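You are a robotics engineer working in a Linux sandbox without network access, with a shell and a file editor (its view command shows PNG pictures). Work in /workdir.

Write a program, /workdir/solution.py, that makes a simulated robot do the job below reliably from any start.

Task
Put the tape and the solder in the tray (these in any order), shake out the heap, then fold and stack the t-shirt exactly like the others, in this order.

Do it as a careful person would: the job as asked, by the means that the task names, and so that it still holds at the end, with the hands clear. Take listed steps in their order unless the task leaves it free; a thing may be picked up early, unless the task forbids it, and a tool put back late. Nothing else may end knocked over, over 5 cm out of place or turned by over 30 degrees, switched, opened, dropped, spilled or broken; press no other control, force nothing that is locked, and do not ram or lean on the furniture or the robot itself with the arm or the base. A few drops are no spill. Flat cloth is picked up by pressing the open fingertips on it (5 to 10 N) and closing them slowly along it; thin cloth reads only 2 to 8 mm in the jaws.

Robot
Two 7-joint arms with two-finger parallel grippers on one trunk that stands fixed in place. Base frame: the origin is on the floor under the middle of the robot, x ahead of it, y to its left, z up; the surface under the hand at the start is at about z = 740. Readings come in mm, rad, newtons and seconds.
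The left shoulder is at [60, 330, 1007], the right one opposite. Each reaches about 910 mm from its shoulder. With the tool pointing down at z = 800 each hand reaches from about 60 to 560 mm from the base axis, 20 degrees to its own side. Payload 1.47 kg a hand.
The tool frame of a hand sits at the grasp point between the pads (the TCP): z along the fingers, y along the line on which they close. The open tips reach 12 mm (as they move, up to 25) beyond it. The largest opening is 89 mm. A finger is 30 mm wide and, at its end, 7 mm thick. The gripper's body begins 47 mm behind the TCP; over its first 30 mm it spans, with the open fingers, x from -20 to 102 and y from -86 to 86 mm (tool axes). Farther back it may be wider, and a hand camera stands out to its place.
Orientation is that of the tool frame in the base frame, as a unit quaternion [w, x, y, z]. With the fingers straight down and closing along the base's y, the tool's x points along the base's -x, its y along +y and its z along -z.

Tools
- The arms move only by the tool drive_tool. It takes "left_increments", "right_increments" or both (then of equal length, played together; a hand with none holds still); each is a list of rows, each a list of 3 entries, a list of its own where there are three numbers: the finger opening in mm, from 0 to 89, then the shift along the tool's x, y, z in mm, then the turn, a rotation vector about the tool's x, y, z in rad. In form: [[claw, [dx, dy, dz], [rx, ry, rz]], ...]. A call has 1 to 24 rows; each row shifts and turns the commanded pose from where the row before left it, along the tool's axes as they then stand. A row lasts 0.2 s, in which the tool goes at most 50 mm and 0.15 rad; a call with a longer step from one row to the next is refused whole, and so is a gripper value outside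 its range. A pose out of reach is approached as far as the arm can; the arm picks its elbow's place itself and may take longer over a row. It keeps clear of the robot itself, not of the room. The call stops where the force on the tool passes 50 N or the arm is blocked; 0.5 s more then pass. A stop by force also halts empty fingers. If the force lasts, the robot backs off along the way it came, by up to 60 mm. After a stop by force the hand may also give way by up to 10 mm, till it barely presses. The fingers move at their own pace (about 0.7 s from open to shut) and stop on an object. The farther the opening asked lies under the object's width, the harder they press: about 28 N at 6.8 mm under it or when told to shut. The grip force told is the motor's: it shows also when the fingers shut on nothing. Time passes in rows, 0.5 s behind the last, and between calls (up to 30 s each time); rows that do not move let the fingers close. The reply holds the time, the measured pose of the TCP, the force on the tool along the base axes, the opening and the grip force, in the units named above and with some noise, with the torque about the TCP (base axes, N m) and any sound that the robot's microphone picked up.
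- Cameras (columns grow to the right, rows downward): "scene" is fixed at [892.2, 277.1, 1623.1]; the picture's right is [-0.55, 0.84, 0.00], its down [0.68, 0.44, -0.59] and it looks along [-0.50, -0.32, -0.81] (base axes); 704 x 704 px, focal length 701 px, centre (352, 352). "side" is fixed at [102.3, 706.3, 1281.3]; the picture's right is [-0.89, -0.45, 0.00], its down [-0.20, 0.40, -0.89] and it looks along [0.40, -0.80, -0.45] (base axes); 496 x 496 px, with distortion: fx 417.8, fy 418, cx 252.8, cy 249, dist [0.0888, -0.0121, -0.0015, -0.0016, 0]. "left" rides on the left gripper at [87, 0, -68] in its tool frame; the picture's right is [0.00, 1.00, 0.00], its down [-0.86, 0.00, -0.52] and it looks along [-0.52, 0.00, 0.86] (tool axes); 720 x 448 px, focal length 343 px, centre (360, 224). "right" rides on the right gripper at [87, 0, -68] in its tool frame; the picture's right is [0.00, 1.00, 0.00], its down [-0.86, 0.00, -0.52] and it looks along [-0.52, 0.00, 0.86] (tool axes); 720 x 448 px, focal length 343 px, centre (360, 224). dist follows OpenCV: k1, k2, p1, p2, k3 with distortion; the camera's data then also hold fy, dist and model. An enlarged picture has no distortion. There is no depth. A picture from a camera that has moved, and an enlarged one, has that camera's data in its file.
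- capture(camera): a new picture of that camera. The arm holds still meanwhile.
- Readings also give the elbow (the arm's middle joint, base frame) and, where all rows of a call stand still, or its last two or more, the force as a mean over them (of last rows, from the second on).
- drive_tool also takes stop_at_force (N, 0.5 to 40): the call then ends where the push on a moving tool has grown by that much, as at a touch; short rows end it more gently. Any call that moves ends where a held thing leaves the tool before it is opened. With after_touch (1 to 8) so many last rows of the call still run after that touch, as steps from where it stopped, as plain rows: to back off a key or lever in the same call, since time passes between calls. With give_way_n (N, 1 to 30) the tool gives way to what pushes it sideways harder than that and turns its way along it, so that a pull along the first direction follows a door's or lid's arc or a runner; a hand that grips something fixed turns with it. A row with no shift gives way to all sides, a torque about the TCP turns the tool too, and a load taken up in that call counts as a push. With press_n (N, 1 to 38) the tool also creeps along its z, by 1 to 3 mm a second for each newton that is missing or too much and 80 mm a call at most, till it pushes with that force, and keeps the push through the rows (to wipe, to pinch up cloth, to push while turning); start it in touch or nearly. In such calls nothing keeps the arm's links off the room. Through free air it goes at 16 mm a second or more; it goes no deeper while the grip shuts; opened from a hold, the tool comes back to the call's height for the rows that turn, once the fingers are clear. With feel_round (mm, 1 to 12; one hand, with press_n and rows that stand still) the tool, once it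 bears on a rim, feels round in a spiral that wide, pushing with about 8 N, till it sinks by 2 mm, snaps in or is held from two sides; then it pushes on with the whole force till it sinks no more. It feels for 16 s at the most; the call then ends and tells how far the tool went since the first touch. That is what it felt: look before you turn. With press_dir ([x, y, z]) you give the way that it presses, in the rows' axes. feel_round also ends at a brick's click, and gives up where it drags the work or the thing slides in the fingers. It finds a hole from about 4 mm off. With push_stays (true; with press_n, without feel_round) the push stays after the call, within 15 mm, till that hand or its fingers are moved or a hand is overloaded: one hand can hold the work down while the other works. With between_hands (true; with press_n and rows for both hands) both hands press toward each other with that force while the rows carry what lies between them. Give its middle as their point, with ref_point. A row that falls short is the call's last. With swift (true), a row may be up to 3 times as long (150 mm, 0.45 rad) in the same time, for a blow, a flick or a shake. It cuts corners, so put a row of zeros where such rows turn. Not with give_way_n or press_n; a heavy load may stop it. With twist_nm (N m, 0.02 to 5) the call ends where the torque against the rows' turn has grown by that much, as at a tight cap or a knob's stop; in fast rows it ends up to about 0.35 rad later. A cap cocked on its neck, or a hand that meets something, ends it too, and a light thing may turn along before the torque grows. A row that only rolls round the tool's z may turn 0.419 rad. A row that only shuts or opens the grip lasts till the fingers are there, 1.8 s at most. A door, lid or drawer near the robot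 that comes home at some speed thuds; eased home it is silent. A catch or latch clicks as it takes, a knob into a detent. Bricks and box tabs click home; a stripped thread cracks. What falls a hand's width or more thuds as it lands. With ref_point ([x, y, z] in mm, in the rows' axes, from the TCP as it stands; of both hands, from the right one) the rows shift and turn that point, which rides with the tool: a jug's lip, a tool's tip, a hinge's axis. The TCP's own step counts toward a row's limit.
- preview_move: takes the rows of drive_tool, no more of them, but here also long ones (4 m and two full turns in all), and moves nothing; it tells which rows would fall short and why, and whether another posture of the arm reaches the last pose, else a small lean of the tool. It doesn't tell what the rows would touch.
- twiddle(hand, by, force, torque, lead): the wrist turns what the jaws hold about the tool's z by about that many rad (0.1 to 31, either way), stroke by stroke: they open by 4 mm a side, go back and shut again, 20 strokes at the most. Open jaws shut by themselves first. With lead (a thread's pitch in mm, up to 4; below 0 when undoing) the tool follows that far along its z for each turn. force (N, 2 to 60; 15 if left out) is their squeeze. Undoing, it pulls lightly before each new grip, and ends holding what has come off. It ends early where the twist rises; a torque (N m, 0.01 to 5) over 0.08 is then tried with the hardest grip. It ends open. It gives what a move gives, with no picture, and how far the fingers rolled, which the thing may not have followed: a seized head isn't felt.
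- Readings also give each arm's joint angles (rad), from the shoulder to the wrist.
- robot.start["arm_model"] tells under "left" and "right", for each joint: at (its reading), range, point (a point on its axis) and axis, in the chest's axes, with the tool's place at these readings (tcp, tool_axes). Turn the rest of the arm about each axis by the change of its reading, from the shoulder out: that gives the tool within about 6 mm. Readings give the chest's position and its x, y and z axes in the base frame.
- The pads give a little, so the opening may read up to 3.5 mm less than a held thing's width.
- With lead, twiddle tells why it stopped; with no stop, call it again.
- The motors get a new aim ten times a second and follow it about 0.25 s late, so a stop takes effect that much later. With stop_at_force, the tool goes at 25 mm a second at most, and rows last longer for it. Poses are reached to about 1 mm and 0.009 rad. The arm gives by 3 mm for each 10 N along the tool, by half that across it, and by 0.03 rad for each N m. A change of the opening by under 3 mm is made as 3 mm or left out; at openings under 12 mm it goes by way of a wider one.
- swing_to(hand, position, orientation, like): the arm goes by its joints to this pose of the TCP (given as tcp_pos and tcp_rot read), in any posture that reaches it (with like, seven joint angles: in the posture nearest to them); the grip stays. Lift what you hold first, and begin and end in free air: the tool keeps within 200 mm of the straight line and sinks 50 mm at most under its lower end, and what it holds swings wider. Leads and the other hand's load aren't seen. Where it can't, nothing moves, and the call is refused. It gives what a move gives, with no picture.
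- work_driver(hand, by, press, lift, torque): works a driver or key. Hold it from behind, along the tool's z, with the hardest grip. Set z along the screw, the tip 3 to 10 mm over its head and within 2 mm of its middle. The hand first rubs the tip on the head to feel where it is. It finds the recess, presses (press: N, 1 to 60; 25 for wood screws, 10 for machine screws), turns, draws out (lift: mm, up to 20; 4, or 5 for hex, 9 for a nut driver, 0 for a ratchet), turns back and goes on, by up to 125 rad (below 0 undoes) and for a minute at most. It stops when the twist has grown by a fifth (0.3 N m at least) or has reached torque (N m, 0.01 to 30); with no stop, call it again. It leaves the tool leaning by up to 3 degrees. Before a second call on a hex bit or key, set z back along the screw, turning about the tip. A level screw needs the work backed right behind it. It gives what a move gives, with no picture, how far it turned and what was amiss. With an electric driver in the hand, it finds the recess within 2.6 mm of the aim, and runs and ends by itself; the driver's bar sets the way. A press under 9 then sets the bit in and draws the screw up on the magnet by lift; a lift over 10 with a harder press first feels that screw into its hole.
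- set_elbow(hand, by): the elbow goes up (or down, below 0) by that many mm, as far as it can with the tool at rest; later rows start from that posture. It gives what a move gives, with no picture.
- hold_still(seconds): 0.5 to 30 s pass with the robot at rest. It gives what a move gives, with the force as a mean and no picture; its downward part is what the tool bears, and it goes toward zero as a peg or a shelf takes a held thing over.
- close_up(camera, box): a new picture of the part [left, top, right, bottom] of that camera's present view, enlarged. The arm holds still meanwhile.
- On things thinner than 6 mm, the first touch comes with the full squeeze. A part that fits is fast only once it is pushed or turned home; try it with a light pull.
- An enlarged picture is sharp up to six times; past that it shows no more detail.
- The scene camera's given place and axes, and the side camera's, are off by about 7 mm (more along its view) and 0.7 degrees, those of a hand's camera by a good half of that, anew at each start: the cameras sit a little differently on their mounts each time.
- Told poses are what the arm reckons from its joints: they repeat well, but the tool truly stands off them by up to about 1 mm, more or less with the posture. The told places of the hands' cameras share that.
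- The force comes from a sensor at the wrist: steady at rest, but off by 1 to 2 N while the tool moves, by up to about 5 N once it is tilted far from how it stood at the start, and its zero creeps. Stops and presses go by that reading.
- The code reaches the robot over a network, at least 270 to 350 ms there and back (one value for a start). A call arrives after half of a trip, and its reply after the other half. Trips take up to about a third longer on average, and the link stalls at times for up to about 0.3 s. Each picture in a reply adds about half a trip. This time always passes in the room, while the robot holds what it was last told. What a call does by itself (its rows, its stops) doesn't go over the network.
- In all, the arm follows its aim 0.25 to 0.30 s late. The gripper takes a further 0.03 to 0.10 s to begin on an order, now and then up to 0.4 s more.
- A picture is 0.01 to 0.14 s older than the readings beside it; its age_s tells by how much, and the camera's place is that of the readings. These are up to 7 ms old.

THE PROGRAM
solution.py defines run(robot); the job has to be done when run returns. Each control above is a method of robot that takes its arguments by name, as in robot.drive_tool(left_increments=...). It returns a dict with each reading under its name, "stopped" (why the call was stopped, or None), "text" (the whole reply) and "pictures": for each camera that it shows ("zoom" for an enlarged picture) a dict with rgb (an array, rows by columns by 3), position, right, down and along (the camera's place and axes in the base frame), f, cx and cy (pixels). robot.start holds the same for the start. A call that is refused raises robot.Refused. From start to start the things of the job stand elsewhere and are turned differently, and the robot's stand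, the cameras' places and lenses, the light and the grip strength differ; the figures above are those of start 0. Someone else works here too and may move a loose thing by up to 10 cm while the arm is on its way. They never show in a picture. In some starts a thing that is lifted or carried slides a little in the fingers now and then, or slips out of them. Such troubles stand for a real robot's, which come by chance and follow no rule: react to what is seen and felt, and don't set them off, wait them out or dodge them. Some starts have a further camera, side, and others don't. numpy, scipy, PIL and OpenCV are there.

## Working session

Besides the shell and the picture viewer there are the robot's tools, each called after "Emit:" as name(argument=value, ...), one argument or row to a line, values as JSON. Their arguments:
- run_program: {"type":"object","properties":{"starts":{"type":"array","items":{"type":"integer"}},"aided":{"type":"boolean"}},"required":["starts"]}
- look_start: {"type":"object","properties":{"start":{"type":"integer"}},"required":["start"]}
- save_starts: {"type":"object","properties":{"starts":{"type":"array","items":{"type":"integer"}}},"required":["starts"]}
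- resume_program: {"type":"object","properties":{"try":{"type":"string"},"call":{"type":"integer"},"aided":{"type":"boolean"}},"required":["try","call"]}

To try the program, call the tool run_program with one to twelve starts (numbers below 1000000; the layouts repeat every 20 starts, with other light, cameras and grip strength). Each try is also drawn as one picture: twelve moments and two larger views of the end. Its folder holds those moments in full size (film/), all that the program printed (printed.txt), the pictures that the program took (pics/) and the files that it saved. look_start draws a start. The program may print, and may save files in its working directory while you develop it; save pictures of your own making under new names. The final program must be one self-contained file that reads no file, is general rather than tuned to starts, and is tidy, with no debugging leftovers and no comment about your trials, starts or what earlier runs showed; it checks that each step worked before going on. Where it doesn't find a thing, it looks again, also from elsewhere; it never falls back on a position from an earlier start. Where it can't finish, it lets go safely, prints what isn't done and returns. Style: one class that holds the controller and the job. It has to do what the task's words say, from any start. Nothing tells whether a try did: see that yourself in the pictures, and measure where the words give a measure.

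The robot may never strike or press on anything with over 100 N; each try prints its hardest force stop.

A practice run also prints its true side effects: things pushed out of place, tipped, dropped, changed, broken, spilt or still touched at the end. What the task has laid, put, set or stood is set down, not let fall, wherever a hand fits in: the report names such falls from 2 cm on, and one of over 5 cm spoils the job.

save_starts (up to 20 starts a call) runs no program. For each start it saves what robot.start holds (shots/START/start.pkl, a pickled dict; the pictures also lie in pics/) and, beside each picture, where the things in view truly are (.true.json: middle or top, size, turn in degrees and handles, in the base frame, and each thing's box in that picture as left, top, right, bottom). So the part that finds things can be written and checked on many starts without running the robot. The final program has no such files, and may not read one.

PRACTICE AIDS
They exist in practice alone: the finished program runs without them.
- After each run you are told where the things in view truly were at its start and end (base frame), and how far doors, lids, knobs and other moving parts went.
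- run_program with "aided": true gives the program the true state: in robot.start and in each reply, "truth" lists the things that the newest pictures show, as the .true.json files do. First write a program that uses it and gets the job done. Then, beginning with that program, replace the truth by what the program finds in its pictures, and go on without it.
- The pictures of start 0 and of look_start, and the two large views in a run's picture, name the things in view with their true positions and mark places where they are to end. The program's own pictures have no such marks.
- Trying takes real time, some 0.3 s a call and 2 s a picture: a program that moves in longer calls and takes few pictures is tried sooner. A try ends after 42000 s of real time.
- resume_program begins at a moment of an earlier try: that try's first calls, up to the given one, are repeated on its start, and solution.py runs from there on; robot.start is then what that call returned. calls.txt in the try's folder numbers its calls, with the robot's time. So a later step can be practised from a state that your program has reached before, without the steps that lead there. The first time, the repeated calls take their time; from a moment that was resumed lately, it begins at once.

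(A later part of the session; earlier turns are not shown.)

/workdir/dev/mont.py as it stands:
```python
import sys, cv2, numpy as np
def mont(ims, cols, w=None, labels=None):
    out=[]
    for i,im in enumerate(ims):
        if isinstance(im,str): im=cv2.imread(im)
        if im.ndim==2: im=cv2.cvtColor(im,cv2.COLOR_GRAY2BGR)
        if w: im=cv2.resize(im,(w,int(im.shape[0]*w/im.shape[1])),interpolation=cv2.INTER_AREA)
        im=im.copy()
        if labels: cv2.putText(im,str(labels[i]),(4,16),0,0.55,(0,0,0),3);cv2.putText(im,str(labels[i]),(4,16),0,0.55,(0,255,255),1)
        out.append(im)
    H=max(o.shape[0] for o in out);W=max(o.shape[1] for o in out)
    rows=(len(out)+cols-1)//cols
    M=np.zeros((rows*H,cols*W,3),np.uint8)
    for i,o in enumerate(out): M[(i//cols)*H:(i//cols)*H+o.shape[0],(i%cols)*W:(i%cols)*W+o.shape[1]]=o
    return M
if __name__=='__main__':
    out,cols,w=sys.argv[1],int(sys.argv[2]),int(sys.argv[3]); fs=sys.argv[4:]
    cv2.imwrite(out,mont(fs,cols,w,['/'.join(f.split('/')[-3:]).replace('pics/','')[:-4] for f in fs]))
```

```bash
cd /workdir; sed -n 420,1000p dev/job.py
```

```text
            match = np.fft.irfft((np.fft.rfft(polar, axis=0) * np.fft.rfft(target, axis=0).conj()).sum(1))
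            angle = 5 * np.argmax(match)
            place = ORIGIN + middle - turned(centre - 600, angle)
            guesses.append(((polar ** 2).sum() - 2 * match.max(), np.array([*place, angle, *crease])))
        flat = guesses[0][1]
        guesses = [flat] + [shape for _, shape in sorted(guesses, key=lambda guess: guess[0])[:12]]
        fits = [optimize.minimize(misfit, shape, method="Nelder-Mead", options={
            "initial_simplex": shape + np.vstack([np.zeros(5), np.diag([15, 15, 4, 6, 20])]), "maxfev": 220})
            for shape in guesses]
        best = min(fits[1:], key=lambda fit: fit.fun)
        best = fits[0] if fits[0].fun < best.fun + 0.015 else best
        return best.x, 1 - best.fun

    def tip_near(self, mask, point, outward, radius=70):
        """The corner of a mask near a point that juts out most in a direction, and the heading into the cloth."""
        edge = self.outline(mask)
        edge = edge[norm(edge - point) < max(radius, norm(edge - point).min() + 20)]
        tip = edge[np.argmax(edge @ unit(outward))]
        cloth = PLAN[mask]
        return tip, heading(cloth[norm(cloth - tip) < 45].mean(0) - tip)

    def corner(self, mask, shape, name, side):
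        """A corner of the pattern as it really lies: its tip, the heading into it, and its distance from the fit."""
        spot = np.array(PATTERN[name]) * [side, 1]
        inward = np.array({"hem": (-1, 1), "cuff": (-1.3, -0.5), "shoulder": (-0.4, -1)}[name]) * [side, 1]
        point, inner = self.placed([spot, spot + inward * 50], shape)
        tip, into = self.tip_near(mask, point, heading(point - inner))
        return tip, into, norm(tip - point)

    def survey(self):
        """Raise both empty hands over the table and see how the shirt lies."""
        views = {"left": ([440, 150, 1290], -10, 38), "right": ([440, -210, 1290], 0, 38)}
        self.go({hand: (point, tool(*lean), 0) for hand, (point, *lean) in views.items()}, step=90, swift=True)
        for hand in HANDS:
            if np.any(abs(np.array(self.now[hand + "_joint angles"])[[0, 4, 5, 6]] - [0, 0, 1.3, 0]) > 1):
                self.swing(hand, *views[hand])
        return self.shirt_mask([self.picture(hand) for hand in HANDS])

    def find_pile(self, z=PILE_TOP - 10):
        """Measure the pile from above, at the height of its outline: middle, heading of the collar, length and width."""
        around = np.array([530, -670]) if self.pile is None else self.pile[0]
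        for offset in ([-45, 0, 1210], [-120, 0, 1280], [-45, 0, 1300], [-140, 150, 1280]):
            self.move("right", at(around, 0) + offset, tool(0, 32), 89, step=90, swift=True)
            mask = self.plan(self.picture("right"), "cloth", z) > 0.5
            for blob in self.blobs(ndimage.binary_opening(mask, iterations=3), 3):
                blob = ndimage.binary_fill_holes(blob)
                centre, size, angle = cv2.minAreaRect(self.outline(blob).astype(np.float32))
                if (260 < min(size) < 350 and 340 < max(size) < 440 and blob.sum() * CELL ** 2 > 0.78 * np.prod(size)
                        and norm(centre - around) < 220):
                    self.pile = (np.array(centre), wrap(angle, 90), np.array([max(size), min(size)]))
                    return self.pile
        raise Trouble("the pile was not found")

    # ---------------------------------------------------------------- handling cloth

    def pinch_lean(self, hand, point, along):
        """Azimuth and tilt that reach a point on the table with the fingers closing most nearly across a heading."""
        bearing = self.bearing(hand, point)
        least = 0 if SIDE[hand] * point[1] > -60 or point[0] > 520 else 30 if SIDE[hand] * point[1] > -200 else 35
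        options = [(bearing + turn, tilt) for tilt in range(least, 60, 5) for turn in range(-150, 151, 5)
                   if abs(turn) <= (45 if least else 90 if tilt else 150)
                   and self.stretch(hand, *self.touching(point, bearing + turn, tilt, 40)[:2]) < 634]
        if not options:
            raise Trouble(f"the {hand} hand cannot reach the cloth")
        return min(options, key=lambda lean: abs(wrap(lean[0] - along, 180)) + 0.05 * abs(wrap(lean[0] - along))
                   + lean[1] + 0.02 * abs(lean[0] - bearing))

    @staticmethod
    def touching(point, azimuth, tilt, opening, lift=0.0):
        """The pose in which the fingertips stand on a point of the table, or some way above it."""
        length, (cosine, sine) = tip_length(opening), unit(tilt)
        back = (length + 0.4 * max(lift - 30, 0)) * sine - 10 * min(1, tilt / 15)
        return at(point - unit(azimuth) * back, TABLE + lift + length * cosine + 15 * sine), tool(azimuth, tilt), opening

    def pinch(self, grips, opening=50, lift=0.0, drift=None, before=(), over=110):
        """Pinch up the cloth at {hand: (point, heading of the fingers' broad side)}.

        A hand with a drift moves that way as it shuts, so that its finger on that side leaves the cloth where it is."""
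        leans = {hand: self.pinch_lean(hand, *grip) for hand, grip in grips.items()}

        def leg(width, above):
            return {hand: self.touching(grips[hand][0] + (drift or {}).get(hand, 0) * (opening - width) / 2,
                                        *leans[hand], width, lift + above) for hand in grips}

        self.go(*before, dict(leg(opening, over), step=90), dict(leg(opening, 12), step=40), leg(opening, 0),
                leg(opening / 2, 0), leg(0, 0), swift=True)
        self.check_hold(*grips)

    def check_hold(self, *hands):
        for hand in hands:
            if self.width(hand) < 1:
                raise Trouble(f"the {hand} hand holds no cloth")

    def let_go(self, *hands, sweep=None):
        """Open and rise; a sweep of the opening fingers wipes the pinched ridge flat."""
        ends = {hand: self.pos(hand) + at((sweep or {}).get(hand, (0, 0)), 4) for hand in hands}
        self.go({hand: (self.pos(hand) + [0, 0, 4], None, 30) for hand in hands},
                {hand: (ends[hand] + [0, 0, 4], None, 30) for hand in hands} | {"step": 20},
                {hand: (ends[hand] + [0, 0, 50] - self.axes(hand)[:, 2] * 50, None, 40) for hand in hands})

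    def set_down(self):
        """After trouble: bring what is still held down onto the table, and let go there."""
        holding = [hand for hand in HANDS if self.claw[hand] == 0 and 1 <= self.width(hand) < 14]
        for hand in HANDS:
            if hand not in holding:
                self.go({hand: (self.pos(hand) + [0, 0, 30], None, 40)})
                if holding and max(self.pos(other)[2] for other in holding) > 830:
                    self.go({hand: ([420, 420 * SIDE[hand], 1150], tool(0, 30), None)}, step=90, swift=True)
        if holding:
            middle = np.mean([self.pos(hand) for hand in holding], 0)
            if middle[2] > 830 or middle[0] < NEAR_EDGE + 60:
                places = [{hand: self.pos(hand) - middle + [x, -60, z] for hand in holding}
                          for x, z in ((430, max(middle[2], 1150)), (560, 950), (680, TABLE + 45))]
                self.go(*({hand: (point, self.easy(hand, point), None) for hand, point in place.items()}
                          for place in places), step=60, swift=True)
            self.let_go(*holding)

    def both(self, left, right, least=0, **extra):
        return dict(left=(left, self.easy("left", left, least), None),
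                    right=(right, self.easy("right", right, least), None), **extra)

    @staticmethod
    def shakes(points, count):
        """Legs that jerk the hands down from their points and up again."""
        return [dict({hand: (np.asarray(point) - [0, 0, drop], None, None) for hand, point in points.items()}, step=140)
                for drop in (110, 0) * count]

    def tauten(self, most):
        """Draw the hands apart until the cloth between them is taut; gives their distance."""
        left, right = self.pos("left"), self.pos("right")
        apart = (left - right) / norm(left - right) * most / 2
        self.go({"left": (left + apart, None, None), "right": (right - apart, None, None)}, step=6, stop_at_force=2.5)
        self.check_hold(*HANDS)
        return norm(self.pos("left") - self.pos("right"))

    def between(self, start, end, count, least=0):
        """Legs that take both hands from one pair of points to another."""
        start, end = np.array(start, float), np.array(end, float)
        return [self.both(*(start + (end - start) * part), least) for part in np.arange(1, count + 1) / count]

    # ---------------------------------------------------------------- shaking out

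    def shake_loose(self, mask):
        """Hang the shirt by a jutting corner, take the lowest corner too, shake it and lay it down between them."""
        edge = self.outline(mask)
        middle = PLAN[mask].mean(0)
        edge = edge[(norm(edge - SHOULDER["right"][:2]) < 810) & (edge[:, 0] > NEAR_EDGE + 5) & (edge[:, 1] < 365)]
        far = edge[np.argmax(norm(edge - middle))]
        tip, into = self.tip_near(mask, far, heading(far - middle), 10)
        self.move("left", [420, 400, 1150], tool(0, 30), 60, step=90, swift=True)
        self.pinch({"right": (tip + unit(into) * 20, self.bearing("right", tip) + wrap(into - self.bearing("right", tip), 180))}, 60)
        start, top, low = self.pos("right") + [0, 0, 150], np.array([480, 0, 1580]), np.array([480, -440, 940])
        side = np.array([450, 170, 1530])
        rise = [start + (top - start) * part for part in (0, 0.33, 0.66, 1)]
        fall = [side + (low - side) * part for part in (0, 0.33, 0.66, 1)]
        self.go(*({"right": (point, self.easy("right", point), None), "step": 80} for point in rise),
                *self.shakes({"right": top}, 3), swift=True)
        self.check_hold("right")
        self.go(*({"right": (point, self.easy("right", point, 20), None), "step": 55} for point in fall),
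                {"left": ([480, 170, 1120], tool(-25, 32), 60), "step": 90}, swift=True)
        mask, _ = self.shirt_mask([self.picture("left")])
        edge = self.outline(mask)
        tip, into = self.tip_near(mask, edge[np.argmax(edge[:, 1])], 90, 10)
        length = norm(tip - low[:2]) + low[2] - TABLE
        self.pinch({"left": (tip + unit(into) * 16, into)}, 44)
        half = np.array([0, np.clip(length - 170, 300, 640) / 2, 0])
        middle = np.array([480, -110, 1230])
        self.go(*self.between([self.pos(hand) for hand in HANDS], [middle + half, middle - half], 2), step=80, swift=True)
        half[1] = self.tauten(260) / 2 - 8
        near, far = np.array([330, -110, 1190]), np.array([760, -110, TABLE + 38])
        self.go(self.both(middle + half, middle - half), *self.shakes({"left": middle + half, "right": middle - half}, 2),
                self.both(near + half, near - half),
                *self.between([near + half, near - half], [far + half, far - half], 3), step=60, swift=True)
        self.let_go(*HANDS)

    def corner_grips(self, mask, shape, name, inset):
        """The points at which to pinch a pair of corners, or None if one of them is not out in the open."""
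        points = []
        for side in (1, -1):
            tip, into, off = self.corner(mask, shape, name, side)
            if off > 75:
                return None
            points.append(tip + unit(into) * inset)
        return points if norm(points[0] - points[1]) > 1.6 * PATTERN[name][0] else None

    def pinch_pair(self, points, opening=40):
        """Pinch two points, the first with the left hand, closing along the line between them."""
        along = heading(points[0] - points[1]) - 90
        self.pinch({hand: (point, along) for hand, point in zip(HANDS, points)}, opening)

    def span(self):
        """Middle, heading and half length of the line from the right hand to the left, and how each is turned to it."""
        left, right = (self.pos(hand) for hand in HANDS)
        across = 90 + wrap(heading(left - right) - 90)
        twists = {hand: wrap(heading(self.axes(hand)[:, 1]) + 180 - across) for hand in HANDS}
        return (left + right) / 2, across, norm(left - right) / 2, twists

    def pair(self, middle, across, radius, twists, **extra):
        """A leg that has the hands on both sides of a middle, turned along with the line between them."""
        points = {hand: np.asarray(middle) + at(unit(across) * radius * SIDE[hand], 0) for hand in HANDS}
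        return dict({hand: (point, self.easy(hand, point, 0, across - 90 + twists[hand]), None)
                     for hand, point in points.items()}, **extra)

    def hoist(self, top, goal, reach):
        """Legs that lift what both hands hold to a top, turning the line between them to a heading."""
        start, across, radius, twists = self.span()
        return [self.pair(start + (top - start) * part, goal + (across - goal) * rest,
                          reach + (radius - 8 - reach) * rest ** 2, twists)
                for part, rest in ((0.1, 1), (0.3, 0.75), (0.5, 0.5), (0.75, 0.25), (1, 0))]

    def change_hands(self):
        """Set the two cuffs down one behind the other, and take each with the other hand."""
        _, across, _, twists = self.span()
        near = 1 if across > 90 else -1
        goal = 90 + 90 * near
        end, top = np.array([545, 0, TABLE + 34]), np.array([-55, 190 * near, 480])
        self.go(*self.hoist(end + top, goal - 20 * near, 175),
                *(self.pair(end + top * [part, part, part ** 2], goal - 20 * near * part ** 2, 225 - 50 * part, twists)
                  for part in (0.66, 0.33, 0)), step=70, swift=True)
        self.check_hold(*HANDS)
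        points = [self.pos(hand)[:2] + self.axes(hand)[:2, 2] * 20 + [0, 8 * near] for hand in HANDS[::-1]]
        self.let_go(*HANDS)
        self.go({hand: (self.pos(hand) + [0, 170 * SIDE[hand], 20], None, None) for hand in HANDS},
                {hand: (at(point + [0, 170 * SIDE[hand]], 880), tool(0, 10), None) for hand, point in zip(HANDS, points)},
                step=100, swift=True)
        self.pinch_pair(points, 50)

    def lay_out(self):
        """Shake the shirt by its cuffs and lay it toward the robot, the yoke dropping over the table's edge."""
        top = np.array([520, MIDLINE, 1440])
        twists = self.span()[3]
        self.go(*self.hoist(top, 90, 290), step=80, swift=True)
        radius = self.tauten(180) / 2 - 4

        def leg(x, z, step):
            return self.pair([x, MIDLINE, z], 90, radius, twists, step=step)

        self.go(leg(*top[::2], 50), *self.shakes({hand: top + [0, radius * SIDE[hand], 0] for hand in HANDS}, 2),
                leg(670, 1420, 52), leg(820, 1380, 54), leg(825, 1330, 55), leg(800, 1260, 80),
                leg(650, 1130, 70), leg(450, 1000, 85), leg(300, 950, 80), leg(240, 920, 70), swift=True)
        self.go(leg(245, 840, 45), leg(262, TABLE + 40, 35), leg(375, TABLE + 30, 38), swift=True)
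        self.check_hold(*HANDS)
        self.let_go(*HANDS)

    def spread(self, points):
        if points[0][1] - points[1][1] > -60 and all(
                norm(point - SHOULDER[hand][:2]) < 850 for hand, point in zip(HANDS, points)):
            self.pinch_pair(points, 50)
        else:
            self.pinch_pair(points[::-1], 50)
            self.change_hands()
        self.lay_out()

    def draw_out(self, mask):
        """Lift the body by its hem until the pleats fall open, and lay it away from the robot."""
        hem = np.percentile(PLAN[mask][:, 0], 97)
        tips = [self.tip_near(mask, [hem, MIDLINE + 240 * side], 45 * side, 120) for side in (1, -1)]
        if np.any(abs(tips[0][0] - tips[1][0] - [0, 470]) > [110, 70]):
            raise Trouble("the corners of the hem do not lie free")
        self.pinch_pair([tip + unit(into) * 24 for tip, into in tips], 36)
        start, across, radius, twists = self.span()
        ends = [np.array([HEM - 31, MIDLINE + SIDE[hand] * (radius + 2)]) for hand in HANDS]
        leans = [self.pinch_lean(hand, end, 0) for hand, end in zip(HANDS, ends)]
        arc = [(590, 950), (520, 1120), (510, 1220), (630, 1150), (770, 980)]
        self.go(*(self.pair([x, MIDLINE, z], 90, radius, twists) for x, z in arc),
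                *({hand: self.touching(end, *lean, 0, lift) for hand, end, lean in zip(HANDS, ends, leans)}
                  for lift in (50, 6)), step=60, swift=True)
        self.check_hold(*HANDS)
        self.let_go(*HANDS)

    def lies_ready(self, mask, shape, match):
        """Whether the shirt lies flat and straight before the robot, hem away, with all its corners out."""
        return (match > 0.935 and shape[4] > 450 and abs(wrap(shape[2] - 90)) < 7
                and np.all(abs(self.placed([0, 0], shape) - [HEM, MIDLINE]) < 35)
                and all(self.corner(mask, shape, name, side)[2] < 40 for name in ("hem", "cuff") for side in (1, -1)))

    def shake_out(self):
        """Shake the shirt out until it lies ready for folding, face down; gives its mask and its shape."""
        mask, letters = self.survey()
        for _ in range(10):
            try:
                shape, match = self.fit_shape(mask)
                face_up = letters > 1500
                if not face_up and self.lies_ready(mask, shape, match):
                    return mask, self.frame(mask, shape)
                cuffs = self.corner_grips(mask, shape, "cuff", 18) if match > 0.86 else None
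                if cuffs is None:
                    self.shake_loose(mask)
                else:
                    self.spread(cuffs[::-1] if face_up else cuffs)
                    self.draw_out(self.survey()[0])
            except Trouble as trouble:
                print(f"shaking out: {trouble}")
                self.set_down()
            mask, letters = self.survey()
        raise Trouble("the shirt would not lie flat")

    # ---------------------------------------------------------------- folding

    def turn_over(self, starts, ends, leans, lift=8, most=300):
        """Carry what the hands hold from its starts to its ends, just so high that the cloth below hangs slack."""
        legs = []
        for part, rise in ((0.5, 0.46), (0.66, 0.34), (1, 0)):
            legs.append({})
            for hand, end in ends.items():
                start, (goal, axes, _) = at(starts[hand], TABLE + 30), self.touching(end, *leans[hand], 0, lift)
                turn = Rotation.from_matrix(self.axes(hand).T @ axes).as_rotvec() * part ** 2
                legs[-1][hand] = (start + (goal - start) * part + [0, 0, min(most, rise * norm(goal - start))],
                                  self.axes(hand) @ Rotation.from_rotvec(turn).as_matrix(), None)
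        self.go(*legs, step=40)
        self.check_hold(*ends)

    def frame(self, mask, shape):
        """Refine the shape of the flat shirt by its straight side edges and its hem."""
        for _ in range(2):
            across, up = (turned(self.outline(mask) - shape[:2], -shape[2]) + [0, 350]).T
            lines = [np.polyfit(up[part], across[part], 1) for part in
                     ((abs(up - 190) < 150) & (across * side > 0) for side in (1, -1))]
            slope, offset = np.mean(lines, 0)
            hem = np.median(up[(abs(across) < 120) & (up < 150)])
            shape = np.array([*self.placed([offset + slope * (350 + hem), 350 + hem], shape),
                              shape[2] - np.degrees(slope), 0, 900])
        return shape

    def fold_side(self, mask, shape, side):
        """Fold a side of the flat shirt in, with its sleeve, by the corner of the hem and the cuff."""
        far, near = HANDS[::side]
        out, up = unit(shape[2]) * side, unit(shape[2] + 90)
        tip, into, _ = self.corner(mask, shape, "cuff", side)
        grips = {far: self.corner(mask, shape, "hem", side)[0] - out * 12 + up * 20, near: tip + unit(into) * 18}
        ends = {hand: grips[hand] + out * (FOLDED[1] - SPREAD[1] - 2 * (grips[hand] - shape[:2]) @ out + slack)
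                for hand, slack in ((far, 0), (near, 58))}
        while norm(ends[far] - SHOULDER[far][:2]) > 858:
            grips[far], ends[far] = grips[far] + up * 4, ends[far] + up * 4
        self.pinch({near: (grips[near], heading(out))}, 40,
                   before=[{near: ([400, -40 * side, 950], tool(80 * side, 5), None), "step": 90}], over=70)
        way = [{near: (at(grips[near] + (ends[near] - grips[near]) * part, TABLE + z), tool(heading(out), 40), None)}
               for part, z in ((0.17, 85), (0.34, 100), (0.5, 85))]
        self.pinch({far: (grips[far], shape[2] - 90)}, 40, -1.5, {far: -out}, way)
        self.call("set_elbow", hand=far, by=100)
        self.turn_over(grips, ends, {far: self.pinch_lean(far, ends[far], shape[2] - 90), near: (heading(out), 0)},
                       most=105)
        self.let_go(*HANDS, sweep={far: -out * 10})

    def fold_hem(self, mask, shape):
        """Fold the lower part of the narrowed shirt up onto its shoulders."""
        up, grips, drift, ends = unit(shape[2] + 90), {}, {}, {}
        for hand in HANDS:
            out = unit(shape[2]) * SIDE[hand]
            tip, _ = self.tip_near(mask, self.placed([SIDE[hand] * FOLDED[1] / 2, 0], shape), heading(out - up))
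            grips[hand], drift[hand] = tip - out * 14 + up * 18, -out
            ends[hand] = grips[hand] - out * 18 + up * (2 * (PATTERN["neck"][1] - FOLDED[0] + SPREAD[0]) - 106)
        self.pinch({hand: (grips[hand], shape[2] - 90) for hand in HANDS}, 44, 1, drift)
        self.turn_over({hand: self.pos(hand) for hand in HANDS}, ends, {hand: (shape[2] - 90, 10) for hand in HANDS}, 30)
        self.let_go(*HANDS)

    def side_edge(self, mask, shape, side):
        """How far from the shirt's middle its edge runs on one side: at the least, typically and at the most."""
        across, up = (turned(self.outline(mask) - shape[:2], -shape[2]) + [0, 350]).T
        return np.percentile(side * across[(side * across > 60) & (up > 60) & (up < 570)], [5, 50, 98])

    def fold(self, mask, shape):
        """Fold the flat shirt to the size of those on the pile; gives its mask."""
        for side in (1, -1):
            self.fold_side(mask, shape, side)
            mask, _ = self.survey()
            least, _, most = self.side_edge(mask, shape, side) - FOLDED[1] / 2
            if least < -45 or most > 35:
                raise Trouble("a side did not fold straight")
        self.fold_hem(mask, shape)
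        mask, _ = self.survey()
        if mask.sum() * CELL ** 2 > 1.1 * np.prod(FOLDED):
            raise Trouble("the hem did not fold over")
        return mask

    # ---------------------------------------------------------------- stacking

    def fetch_pile(self, goal):
        """Draw the pile along under the pressed fingertips, until it is seen near the goal."""
        for _ in range(4):
            centre, angle, size = self.find_pile()
            self.pile_home = self.pile_home or (centre, angle)
            if norm(centre - goal) < 30:
                return
            end, end_angle = goal + (goal - centre) / norm(goal - centre) * 20, np.clip(angle, -2, 6)
            self.move("right", at(centre, PILE_TOP + 30), tool(angle), 89)
            self.move("right", at(centre, PILE_TOP), step=8, stop_at_force=4)
            low = self.pos("right")[2] - 3
            self.go({"right": (at(centre, low), None, None)}, {"right": (at(end, low), tool(end_angle), None)},
                    step=25, press_n=10)
            self.move("right", self.pos("right") + [0, 0, 60])
            self.pile = (goal, end_angle, size)
        raise Trouble("the pile could not be brought within reach of both hands")

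    def return_pile(self):
        """Push the pile by its lowest shirt, with both fingertips, until it is seen where it was."""
        home, home_angle = self.pile_home
        for _ in range(5):
            centre, angle, size = self.find_pile(PILE_TOP + 5)
            way = home - centre
            if norm(way) < 25:
                return
            slant = wrap(heading(way) - angle, 90)
            inward = heading(way) - slant
            depth = FOLDED[int(abs(wrap(inward - angle, 180)) > 45)] / 2
            end = home - way / norm(way) * (70 if norm(way) > 150 else 5)
            turn = np.clip(home_angle - angle, -norm(way) / 25, norm(way) / 25)

            def behind(middle, turn, gap, z):
                point = middle - turned([depth + 18 + gap, depth * np.tan(np.radians(slant))], inward + turn)
                return {"right": (at(point, z), tool(inward + turn + 180, -10), 76)}

            self.go(behind(centre, 0, 40, 920), behind(centre, 0, 40, TABLE + 36))
            self.go(behind(centre, 0, 40, TABLE + 10), step=8, stop_at_force=3)
            z = self.pos("right")[2] + 3
            self.go(behind(centre, 0, 0, z), behind(end, turn, 0, z), behind(end, turn, 40, z),
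                    dict(behind(end, turn, 40, 900), step=48), step=22)
            self.pile = (end, angle + turn, size)
        raise Trouble("the pile is not back in its place")

    def stack(self, mask):
        """Hang the folded shirt by its fold and lay it onto the pile, the collar first."""
        middle = PLAN[mask].mean(0)
        tips = [self.tip_near(mask, middle + [170, 140 * SIDE[hand]], 45 * SIDE[hand], 120)[0] for hand in HANDS]
        across = heading(tips[0] - tips[1])
        back = unit(across + 90)
        self.pinch({hand: (tip + back * 14 - unit(across) * SIDE[hand] * 22, across + 180) for hand, tip in zip(HANDS, tips)},
                   60, 4, {hand: back for hand in HANDS})
        start, across, radius, twists = self.span()
        centre, angle, _ = self.pile
        end = centre - unit(angle) * (FOLDED[0] / 2 - 29)
        legs = [self.pair(start + [-40, 0, 150], across, radius, twists),
                self.pair(at(start[:2] - [20, 0], PILE_TOP + 420), across, radius + 2, twists)]
        for out, height, step in ((335, 410, 36), (335, 360, 12), (280, 315, 20), (185, 222, 25), (85, 125, 25), (0, 45, 25)):
            legs.append(self.pair(at(end + unit(angle) * out, PILE_TOP + height), angle + 90, radius + 2, twists, step=step))
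        self.go(*legs)
        self.check_hold(*HANDS)
        self.let_go(*HANDS)

    def overhang(self):
        """By how much the shirt on the pile juts out over the pile's far, left, near and right edge."""
        centre, angle, size = self.pile
        self.move("right", at(centre - [45, 0], 1210), tool(0, 32), 89, step=90, swift=True)
        mask = ndimage.binary_opening(self.plan(self.picture("right"), "cloth", PILE_TOP + 7) > 0.5, iterations=3)
        edge = turned(self.outline(self.blobs(mask, 1)[0]) - centre, -angle)
        return np.concatenate([edge.max(0) - size / 2, -edge.min(0) - size / 2])

    # ---------------------------------------------------------------- the job

    def do_shirt(self):
        for _ in range(3):
            try:
                mask = self.fold(*self.shake_out())
                self.fetch_pile(np.array([480, self.outline(mask)[:, 1].min() - 205]))
                self.stack(self.survey()[0])
                self.move("left", [440, 150, 1150], tool(-10, 30), step=90, swift=True)
                print("overhang", self.overhang())
                return
            except Trouble as trouble:
                print(f"shirt: {trouble}")
                self.set_down()
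                if self.pile_home:
                    self.return_pile()
        raise Trouble("the shirt is not folded and stacked")

    def attempt(self, step, *arguments):
        """Do a step; if it fails, say so and free the hands."""
        try:
            step(*arguments)
            return True
        except Trouble as trouble:
            print(f"Not done: {trouble}")
            return False

    def prepare(self):
        self.swing("left", [480, 300, 1080], 0, 25)
        self.swing("right", [450, -200, 1100], 20, 25)
        for name in SMALL:
            self.stow(name)
        self.find_pile()
        self.tray_home = self.find_tray()
        self.slide_tray(TRAY_PARKED, 90)

    def run(self):
        if self.attempt(self.prepare):
            self.attempt(self.do_shirt)
        if self.pile_home:
            self.attempt(self.return_pile)
        if self.tray_home:
            self.attempt(self.slide_tray, *self.tray_home)


def run(robot):
    Job(robot).run()
```

```bash
cd /workdir; cat dev/devjob.py; cat dev/last.sh; cat dev/sees.py; ls; ls dev; ls tries 2>/dev/null | tail -20
```

```text
import sys,time,pickle,builtins,os
sys.path.insert(0,'/workdir/dev')
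import job
from job import *
import show
def log(*a):
    with open('log.txt','a') as f: builtins.print(*a,file=f)
def say(*a): builtins.print(*a); log('##',*a)
job.print=say
def I(v): return np.round(np.asarray(v,float)).astype(int).tolist()
class Dev(Job):
    def __init__(s,robot,load=None):
        super().__init__(robot); s.t0=s.t=time.time(); s.n=0; s.k=0; s.truth=robot.start.get('truth')
        if load:
            s.__dict__.update(pickle.load(open(f'/workdir/runs/{load}/state.pkl','rb'))); s.save()
            for h in HANDS: s.claw[h]=0 if s.width(h)<12 else s.width(h)
    def save(s): pickle.dump({k:getattr(s,k) for k in ('pile','pile_home','tray_home','wood')},open('state.pkl','wb'))
    def call(s,control,**a):
        r=super().call(control,**a); t=time.time(); s.n+=1; s.truth=r.get('truth') or s.truth
        who=[f.function for f in __import__('inspect').stack()[1:7] if f.function not in('drive','go','move','call','<genexpr>','<listcomp>')][:2]
        if 'left_tcp_pos' in r:
            hands=[h for h in HANDS if h+'_increments' in a or a.get('hand')==h] or HANDS
            extra=[l[:230] for l in r['text'].split('\n') if not l.startswith(('clock','left_','right_','chest','stopped')) and 'allow a turn' not in l]
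            log(s.n,'/'.join(who[::-1]),len(a.get(hands[0]+'_increments',[])),'r%.0f(+%.0f) c%.1f'%(t-s.t0,t-s.t,r['clock']),(r['stopped'] or '')[:80],' | '.join('%s%s w%.1f F%s q%s'%(h[0],I(s.pos(h)),s.width(h),I(r[h+'_wrist_force']),np.round(r[h+'_joint angles'],1).tolist()) for h in hands).replace(', ',','),extra or '')
        else:
            log(s.n,control,a,'+%.0f'%(t-s.t))
            for x in r.get('truth') or []:
                if x['name']=='red t-shirt' and x['neck']!=getattr(s,'neck',0): s.neck=x['neck']; log('    ',{k:(I(v) if isinstance(v,list) else v) for k,v in x.items() if k in('own_corners','neck','lies_open','top_z')})
        s.t=t; return r
    def thing(s,name): return [t for t in s.truth or [] if t['name']==name and 'centre' in t]
    def shirt_mask(s,pics):
        m,L=super().shirt_mask(pics); s.mask=m; s.im=show.rgbplan(s,pics); s.k+=1; s.shape=None; s.pts=[]; s.draw(); log('   mask',s.k,'area',m.sum()*4,'letters',L); return m,L
    def draw(s):
        if hasattr(s,'im'): cv2.imwrite('see%02d.png'%s.k,show.draw(s,s.im,s.mask,s.shape,s.pts))
    def fit_shape(s,m):
        sh,q=super().fit_shape(m); s.shape=sh; s.draw(); log('   fit',I(sh),round(q,3)); return sh,q
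    def pinch(s,grips,*a,**k):
        if hasattr(s,'im'): s.pts+=[g[0] for g in grips.values()]; s.draw()
        log('   pinch',{h:(I(g[0]),I(g[1]),I(s.pinch_lean(h,*g))) for h,g in grips.items()},a[:1]); return super().pinch(grips,*a,**k)
    def tauten(s,*a,**k):
        g=super().tauten(*a,**k); log('   taut',g); return g
    def find_pile(s,*a):
        p=super().find_pile(*a); log('   pile',I(p[0]),round(p[1],1),I(p[2]),[(I(t['centre']),t.get('turn')) for t in s.truth or [] if 'folded' in t['name'] and 'centre' in t]); return p
    def side_edge(s,*a):
        e=super().side_edge(*a); log('   edge',a[2],I(e)); return e
    def lies_ready(s,m,sh,q):
        r=super().lies_ready(m,sh,q); log('   ready',r,'hem',I(s.placed([0,0],sh)),[I(s.corner(m,sh,n,k)[2]) for n in ('hem','cuff') for k in (1,-1)]); return r
    def frame(s,m,sh):
        r=super().frame(m,sh); log('   frame',np.round(r,1).tolist()); return r
    def survey(s):
        s.save(); return super().survey()
cd /workdir; date; d=${2:-$(ls -d runs/* | tail -1)}; cut -c1-${1:-230} $d/log.txt; python3 dev/mont.py view/a.png 2 750 $d/see*.png $(ls $d/pics/*scene.png | tail -n +2 | tail -2)
import sys,glob,cv2; sys.path.insert(0,'/workdir/dev')
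from mont import mont
import numpy as np
# sees.py out cols run:first-last[:step] ...
ims=[];labs=[]
for a in sys.argv[3:]:
    d,r=a.split(':',1); 
    for part in r.split(','):
        p=[int(v) for v in part.split('-')]
        for k in range(p[0],p[-1]+1):
            im=cv2.imread(f'/workdir/runs/{d}/see{k:02d}.png')
            if im is None: continue
            im=im[50:,:480]; ims.append(np.clip((im/255.)**1.1*300,0,255).astype(np.uint8)); labs.append(f'{d[-3:]} {k}')
cols=int(sys.argv[2]); w=1600//cols
ims=[cv2.resize(i,(min(w,480),int(i.shape[0]*min(w,480)/480)),interpolation=cv2.INTER_AREA) for i in ims]
cv2.imwrite(sys.argv[1],mont(ims,cols,None,labs))
dev
pics
runs
shots
solution.py
start0
view
__pycache__
arms.py
base.py
col.py
devjob.py
final_view.py
geo.py
job.py
job_v1.py
job_v2.py
kin.py
last.sh
masks.py
mock.py
mont.py
over.py
sees.py
show.py
```

```bash
cd /workdir; nproc; free -g; ls runs; cat dev/mock.py | head -80; cat /tmp/m/t.py | head -60
```

```text
2
               total        used        free      shared  buff/cache   available
Mem:               3           0           3           0           0           3
Swap:              0           0           0
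002_start7
003_start7
004_start7
005_start0
005_start2
005_start6
005_start7
006_start0
006_start2
006_start6
006_start7
007_start0
007_start2
007_start3
007_start4
007_start5
007_start6
007_start7
007_start8
008_start7
009_start6
010_start0
011_start0
011_start3
011_start4
011_start6
012_start0
012_start3
012_start6
012_start9
013_start0
013_start4
013_start6
013_start7
014_start6
015_start6
016_start6
017_start6
018_start6
019_start6
020_start6
021_start6
022_start6
023_start6
024_start6
025_start6
026_start6
027_start6
028_start6
029_start6
030_start0
030_start2
030_start5
030_start9
"""offline stand-in: integrates rows, checks reach, renders a given plan picture"""
import sys; sys.path.insert(0,'/workdir/dev')
from devjob import *
import arms
class Mock:
    class Refused(Exception): pass
    def __init__(s,scenes=()):
        s.P={'left':np.array([440,130,1290.]),'right':np.array([440,-230,1290.])}; s.R={h:tool(0,30) for h in HANDS}; s.w={h:60 for h in HANDS}; s.clock=0
        s.q={h:arms.up(h,s.P[h],s.R[h]) for h in HANDS}; s.scenes=list(scenes); s.start=s.read(); s.worst=0
    def read(s,stop=None):
        r={'clock':s.clock,'stopped':stop,'text':''}
        for h in HANDS:
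            x,y,z,w=Rotation.from_matrix(s.R[h]).as_quat()
            r.update({h+'_tcp_pos':s.P[h].tolist(),h+'_tcp_rot':[w,x,y,z],h+'_width':max(s.w[h],5),h+'_wrist_force':[0,0,0],h+'_joint angles':s.q[h].tolist(),h+'_finger_force':0})
        return r
    def drive_tool(s,swift=False,stop_at_force=None,**a):
        n=0; Q={h:[s.q[h]] for h in HANDS}
        for h in HANDS:
            rows=a.get(h+'_increments') or []; assert len(rows)<=24
            if stop_at_force and len(a)>1: rows=rows[:len(rows)//2]
            bad=[]
            for c,d,r in rows:
                assert 0<=c<=89 and norm(d)<=(150 if swift else 50) and norm(r)<=(.45 if swift else .15)
                s.P[h]=s.P[h]+s.R[h]@d; s.R[h]=s.R[h]@Rotation.from_rotvec(r).as_matrix(); s.w[h]=c
                s.q[h],e=arms.ARM[h].ik(s.P[h],s.R[h],s.q[h]); Q[h].append(s.q[h])
                if Job.stretch(h,s.P[h],s.R[h])>640: bad.append((I(s.P[h]),I(Job.stretch(h,s.P[h],s.R[h]))))
            if bad: say('REACH',h,bad)
            n=max(n,len(rows))
        g=min((arms.gap(*(Q[h][min(k,len(Q[h])-1)] for h in HANDS)),k) for k in range(n+1)); log('      gap',g,'q6min',[round(min(q[5] for q in Q[h]),1) for h in HANDS].__repr__().replace('np.float64',''))
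        s.clock+=.85+.2*n
        return s.read('force changed' if stop_at_force and len(a)>1 else None)
    def hold_still(s,seconds): s.clock+=seconds; return s.read()
    def swing_to(s,hand,position,orientation,like):
        w,x,y,z=orientation; s.P[hand]=np.array(position); s.R[hand]=Rotation.from_quat([x,y,z,w]).as_matrix(); s.q[hand]=arms.ARM[hand].ik(s.P[hand],s.R[hand],np.array(like),200)[0]; return s.read()
    def capture(s,camera):
        R=s.R[camera]; p=dict(position=s.P[camera]+R@[87,0,-68],right=R@[0,1,0],down=R@[-.857,0,-.515],along=R@[-.515,0,.857],f=343,cx=360,cy=224)
        u,v=np.meshgrid(np.arange(720)+.5,np.arange(448)+.5); d=p['along']+p['right']*((u-360)/343)[...,None]+p['down']*((v-224)/343)[...,None]
        Q=(p['position']+d*((744-p['position'][2])/d[...,2])[...,None])[...,:2]; ij=((Q-ORIGIN)/CELL).astype(np.float32)
        im=np.zeros(PLAN.shape[:2]+(3,),np.uint8); im[PLAN[...,0]>280]=(165,135,95); im[s.scene]=(150,55,55)
        p['rgb']=cv2.remap(im,ij[...,1],ij[...,0],cv2.INTER_LINEAR); s.clock+=.4
        return {'pictures':{camera:p},'stopped':None,'text':''}
    def show(s,j,shape): s.scene=j.layers(np.array(shape,float),ORIGIN,CELL,PLAN.shape[:2])>0
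import sys; sys.path.insert(0,'/workdir/dev')
from mock import *
open('log.txt','w')
for sh in ([555,-15,92,0,600],[555,-15,88,0,600],[649, -81, 39, 316, 136],[640,-100,140,224,136]):
    r=Mock(); j=Dev(r)
    r.set_elbow=lambda **a:r.read()
    r.show(j,sh); m,_=j.survey(); s,q=j.fit_shape(m)
    c=j.corner_grips(m,s,'cuff',18); log(c); j.spread(c[::-1])
```

View /workdir/start0/pics/000_scene.png

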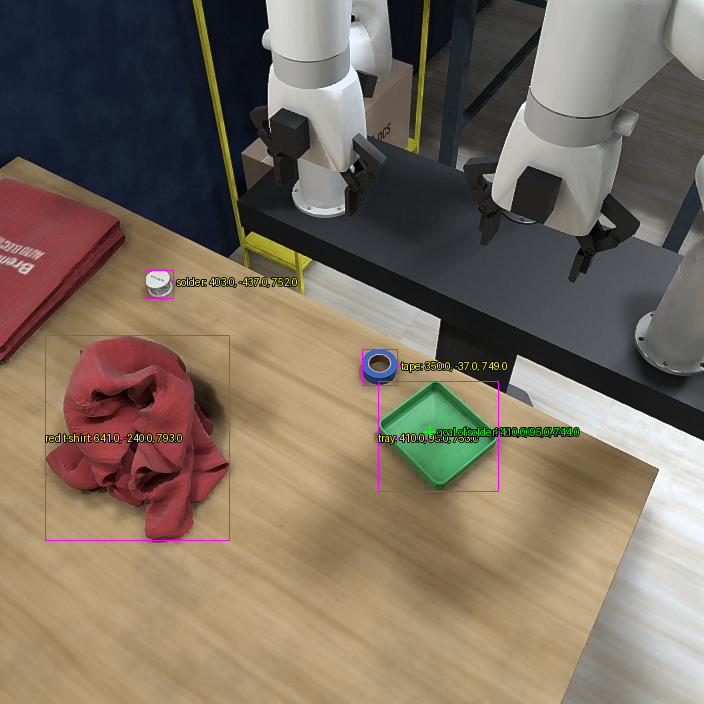

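```bash
cd /workdir; python3 dev/sees.py view/a.png 5 030_start5:1-15; python3 dev/sees.py view/b.png 5 030_start2:1-15; grep -n "mask\|fit\|##\|ready" runs/030_start5/log.txt | head -60 | cut -c1-150; ls runs/018_start6; tail -20 runs/018_start6/calls.txt | cut -c1-150
```

```text
32:## solder: the grip is empty
72:   mask 1 area 47160 letters 0.0
73:   fit [704, -342, 106, 180, 0] 0.28
74:   ready False hem [1041, -247] [221, 221, 123, 122]
83:   mask 2 area 93700 letters 0.0
95:   mask 3 area 226268 letters 0.0
96:   fit [709, -140, 132, 228, 95] 0.966
97:   ready False hem [640, 93] [38, 112, 10, 69]
110:   mask 4 area 208676 letters 0.0
119:   mask 5 area 293620 letters 0.0
120:   fit [561, -20, 91, 65, 245] 0.94
121:   ready False hem [911, -13] [8, 33, 49, 43]
134:   mask 6 area 181472 letters 0.0
143:   mask 7 area 322640 letters 0.0
144:   fit [554, -18, 91, 1, 618] 0.968
145:   ready False hem [904, -13] [3, 19, 26, 63]
158:   mask 8 area 211872 letters 0.0
167:   mask 9 area 271568 letters 0.0
168:   fit [649, -17, 90, 270, 255] 0.907
169:   ready False hem [809, -17] [68, 70, 56, 62]
183:   mask 10 area 199012 letters 12.0
193:   mask 11 area 323680 letters 16.0
194:   fit [556, -13, 91, 4, 597] 0.97
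195:   ready False hem [906, -7] [15, 21, 5, 48]
208:   mask 12 area 208876 letters 0.0
218:   mask 13 area 276776 letters 0.0
219:   fit [559, -6, 92, 65, 192] 0.914
220:   ready False hem [909, 3] [19, 4, 69, 33]
229:   mask 14 area 106040 letters 0.0
243:   mask 15 area 219940 letters 0.0
244:   fit [721, -149, 132, 227, 88] 0.958
245:   ready False hem [643, 89] [9, 116, 10, 19]
258:   mask 16 area 203096 letters 8.0
268:   mask 17 area 251436 letters 0.0
269:   fit [556, -29, 91, 84, 136] 0.946
270:   ready False hem [906, -20] [6, 26, 37, 46]
283:   mask 18 area 197824 letters 0.0
292:   mask 19 area 281460 letters 0.0
293:   fit [562, -10, 89, 80, 202] 0.922
294:   ready False hem [912, -18] [5, 15, 47, 8]
307:   mask 20 area 201008 letters 0.0
316:   mask 21 area 326956 letters 0.0
317:## shirt: the shirt would not lie flat
323:   mask 22 area 326868 letters 0.0
324:   fit [550, -17, 91, -2, 622] 0.978
325:   ready True hem [900, -8] [10, 15, 10, 28]
339:   mask 23 area 245340 letters 0.0
348:## shirt: the left hand fell short
356:   mask 24 area 172004 letters 0.0
357:   fit [556, -135, 93, 178, 15] 0.908
358:   ready False hem [906, -117] [15, 47, 110, 87]
367:   mask 25 area 90436 letters 0.0
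380:   mask 26 area 194244 letters 0.0
381:   fit [804, -153, 215, 144, 0] 0.938
382:   ready False hem [602, 133] [34, 10, 41, 70]
391:   mask 27 area 77780 letters 0.0
404:   mask 28 area 189076 letters 0.0
405:   fit [791, -150, 214, 141, -5] 0.933
406:   ready False hem [594, 139] [77, 11, 9, 69]
415:   mask 29 area 81072 letters 0.0
calls.txt
film
film.png
log.txt
pics
printed.txt
see01.png
see02.png
solution.py
state.pkl
72 160.2 s drive_tool
73 163.2 s drive_tool
74 170.0 s drive_tool
75 171.8 s drive_tool
76 173.5 s drive_tool
77 175.2 s drive_tool
78 177.8 s drive_tool
79 178.1 s capture
80 178.7 s capture
81 183.3 s drive_tool
82 188.4 s drive_tool
83 190.8 s drive_tool
84 194.1 s drive_tool
85 194.4 s capture
86 195.0 s capture
87 201.1 s drive_tool
88 205.3 s drive_tool
89 208.0 s drive_tool
90 210.2 s drive_tool
91 210.6 s capture
```

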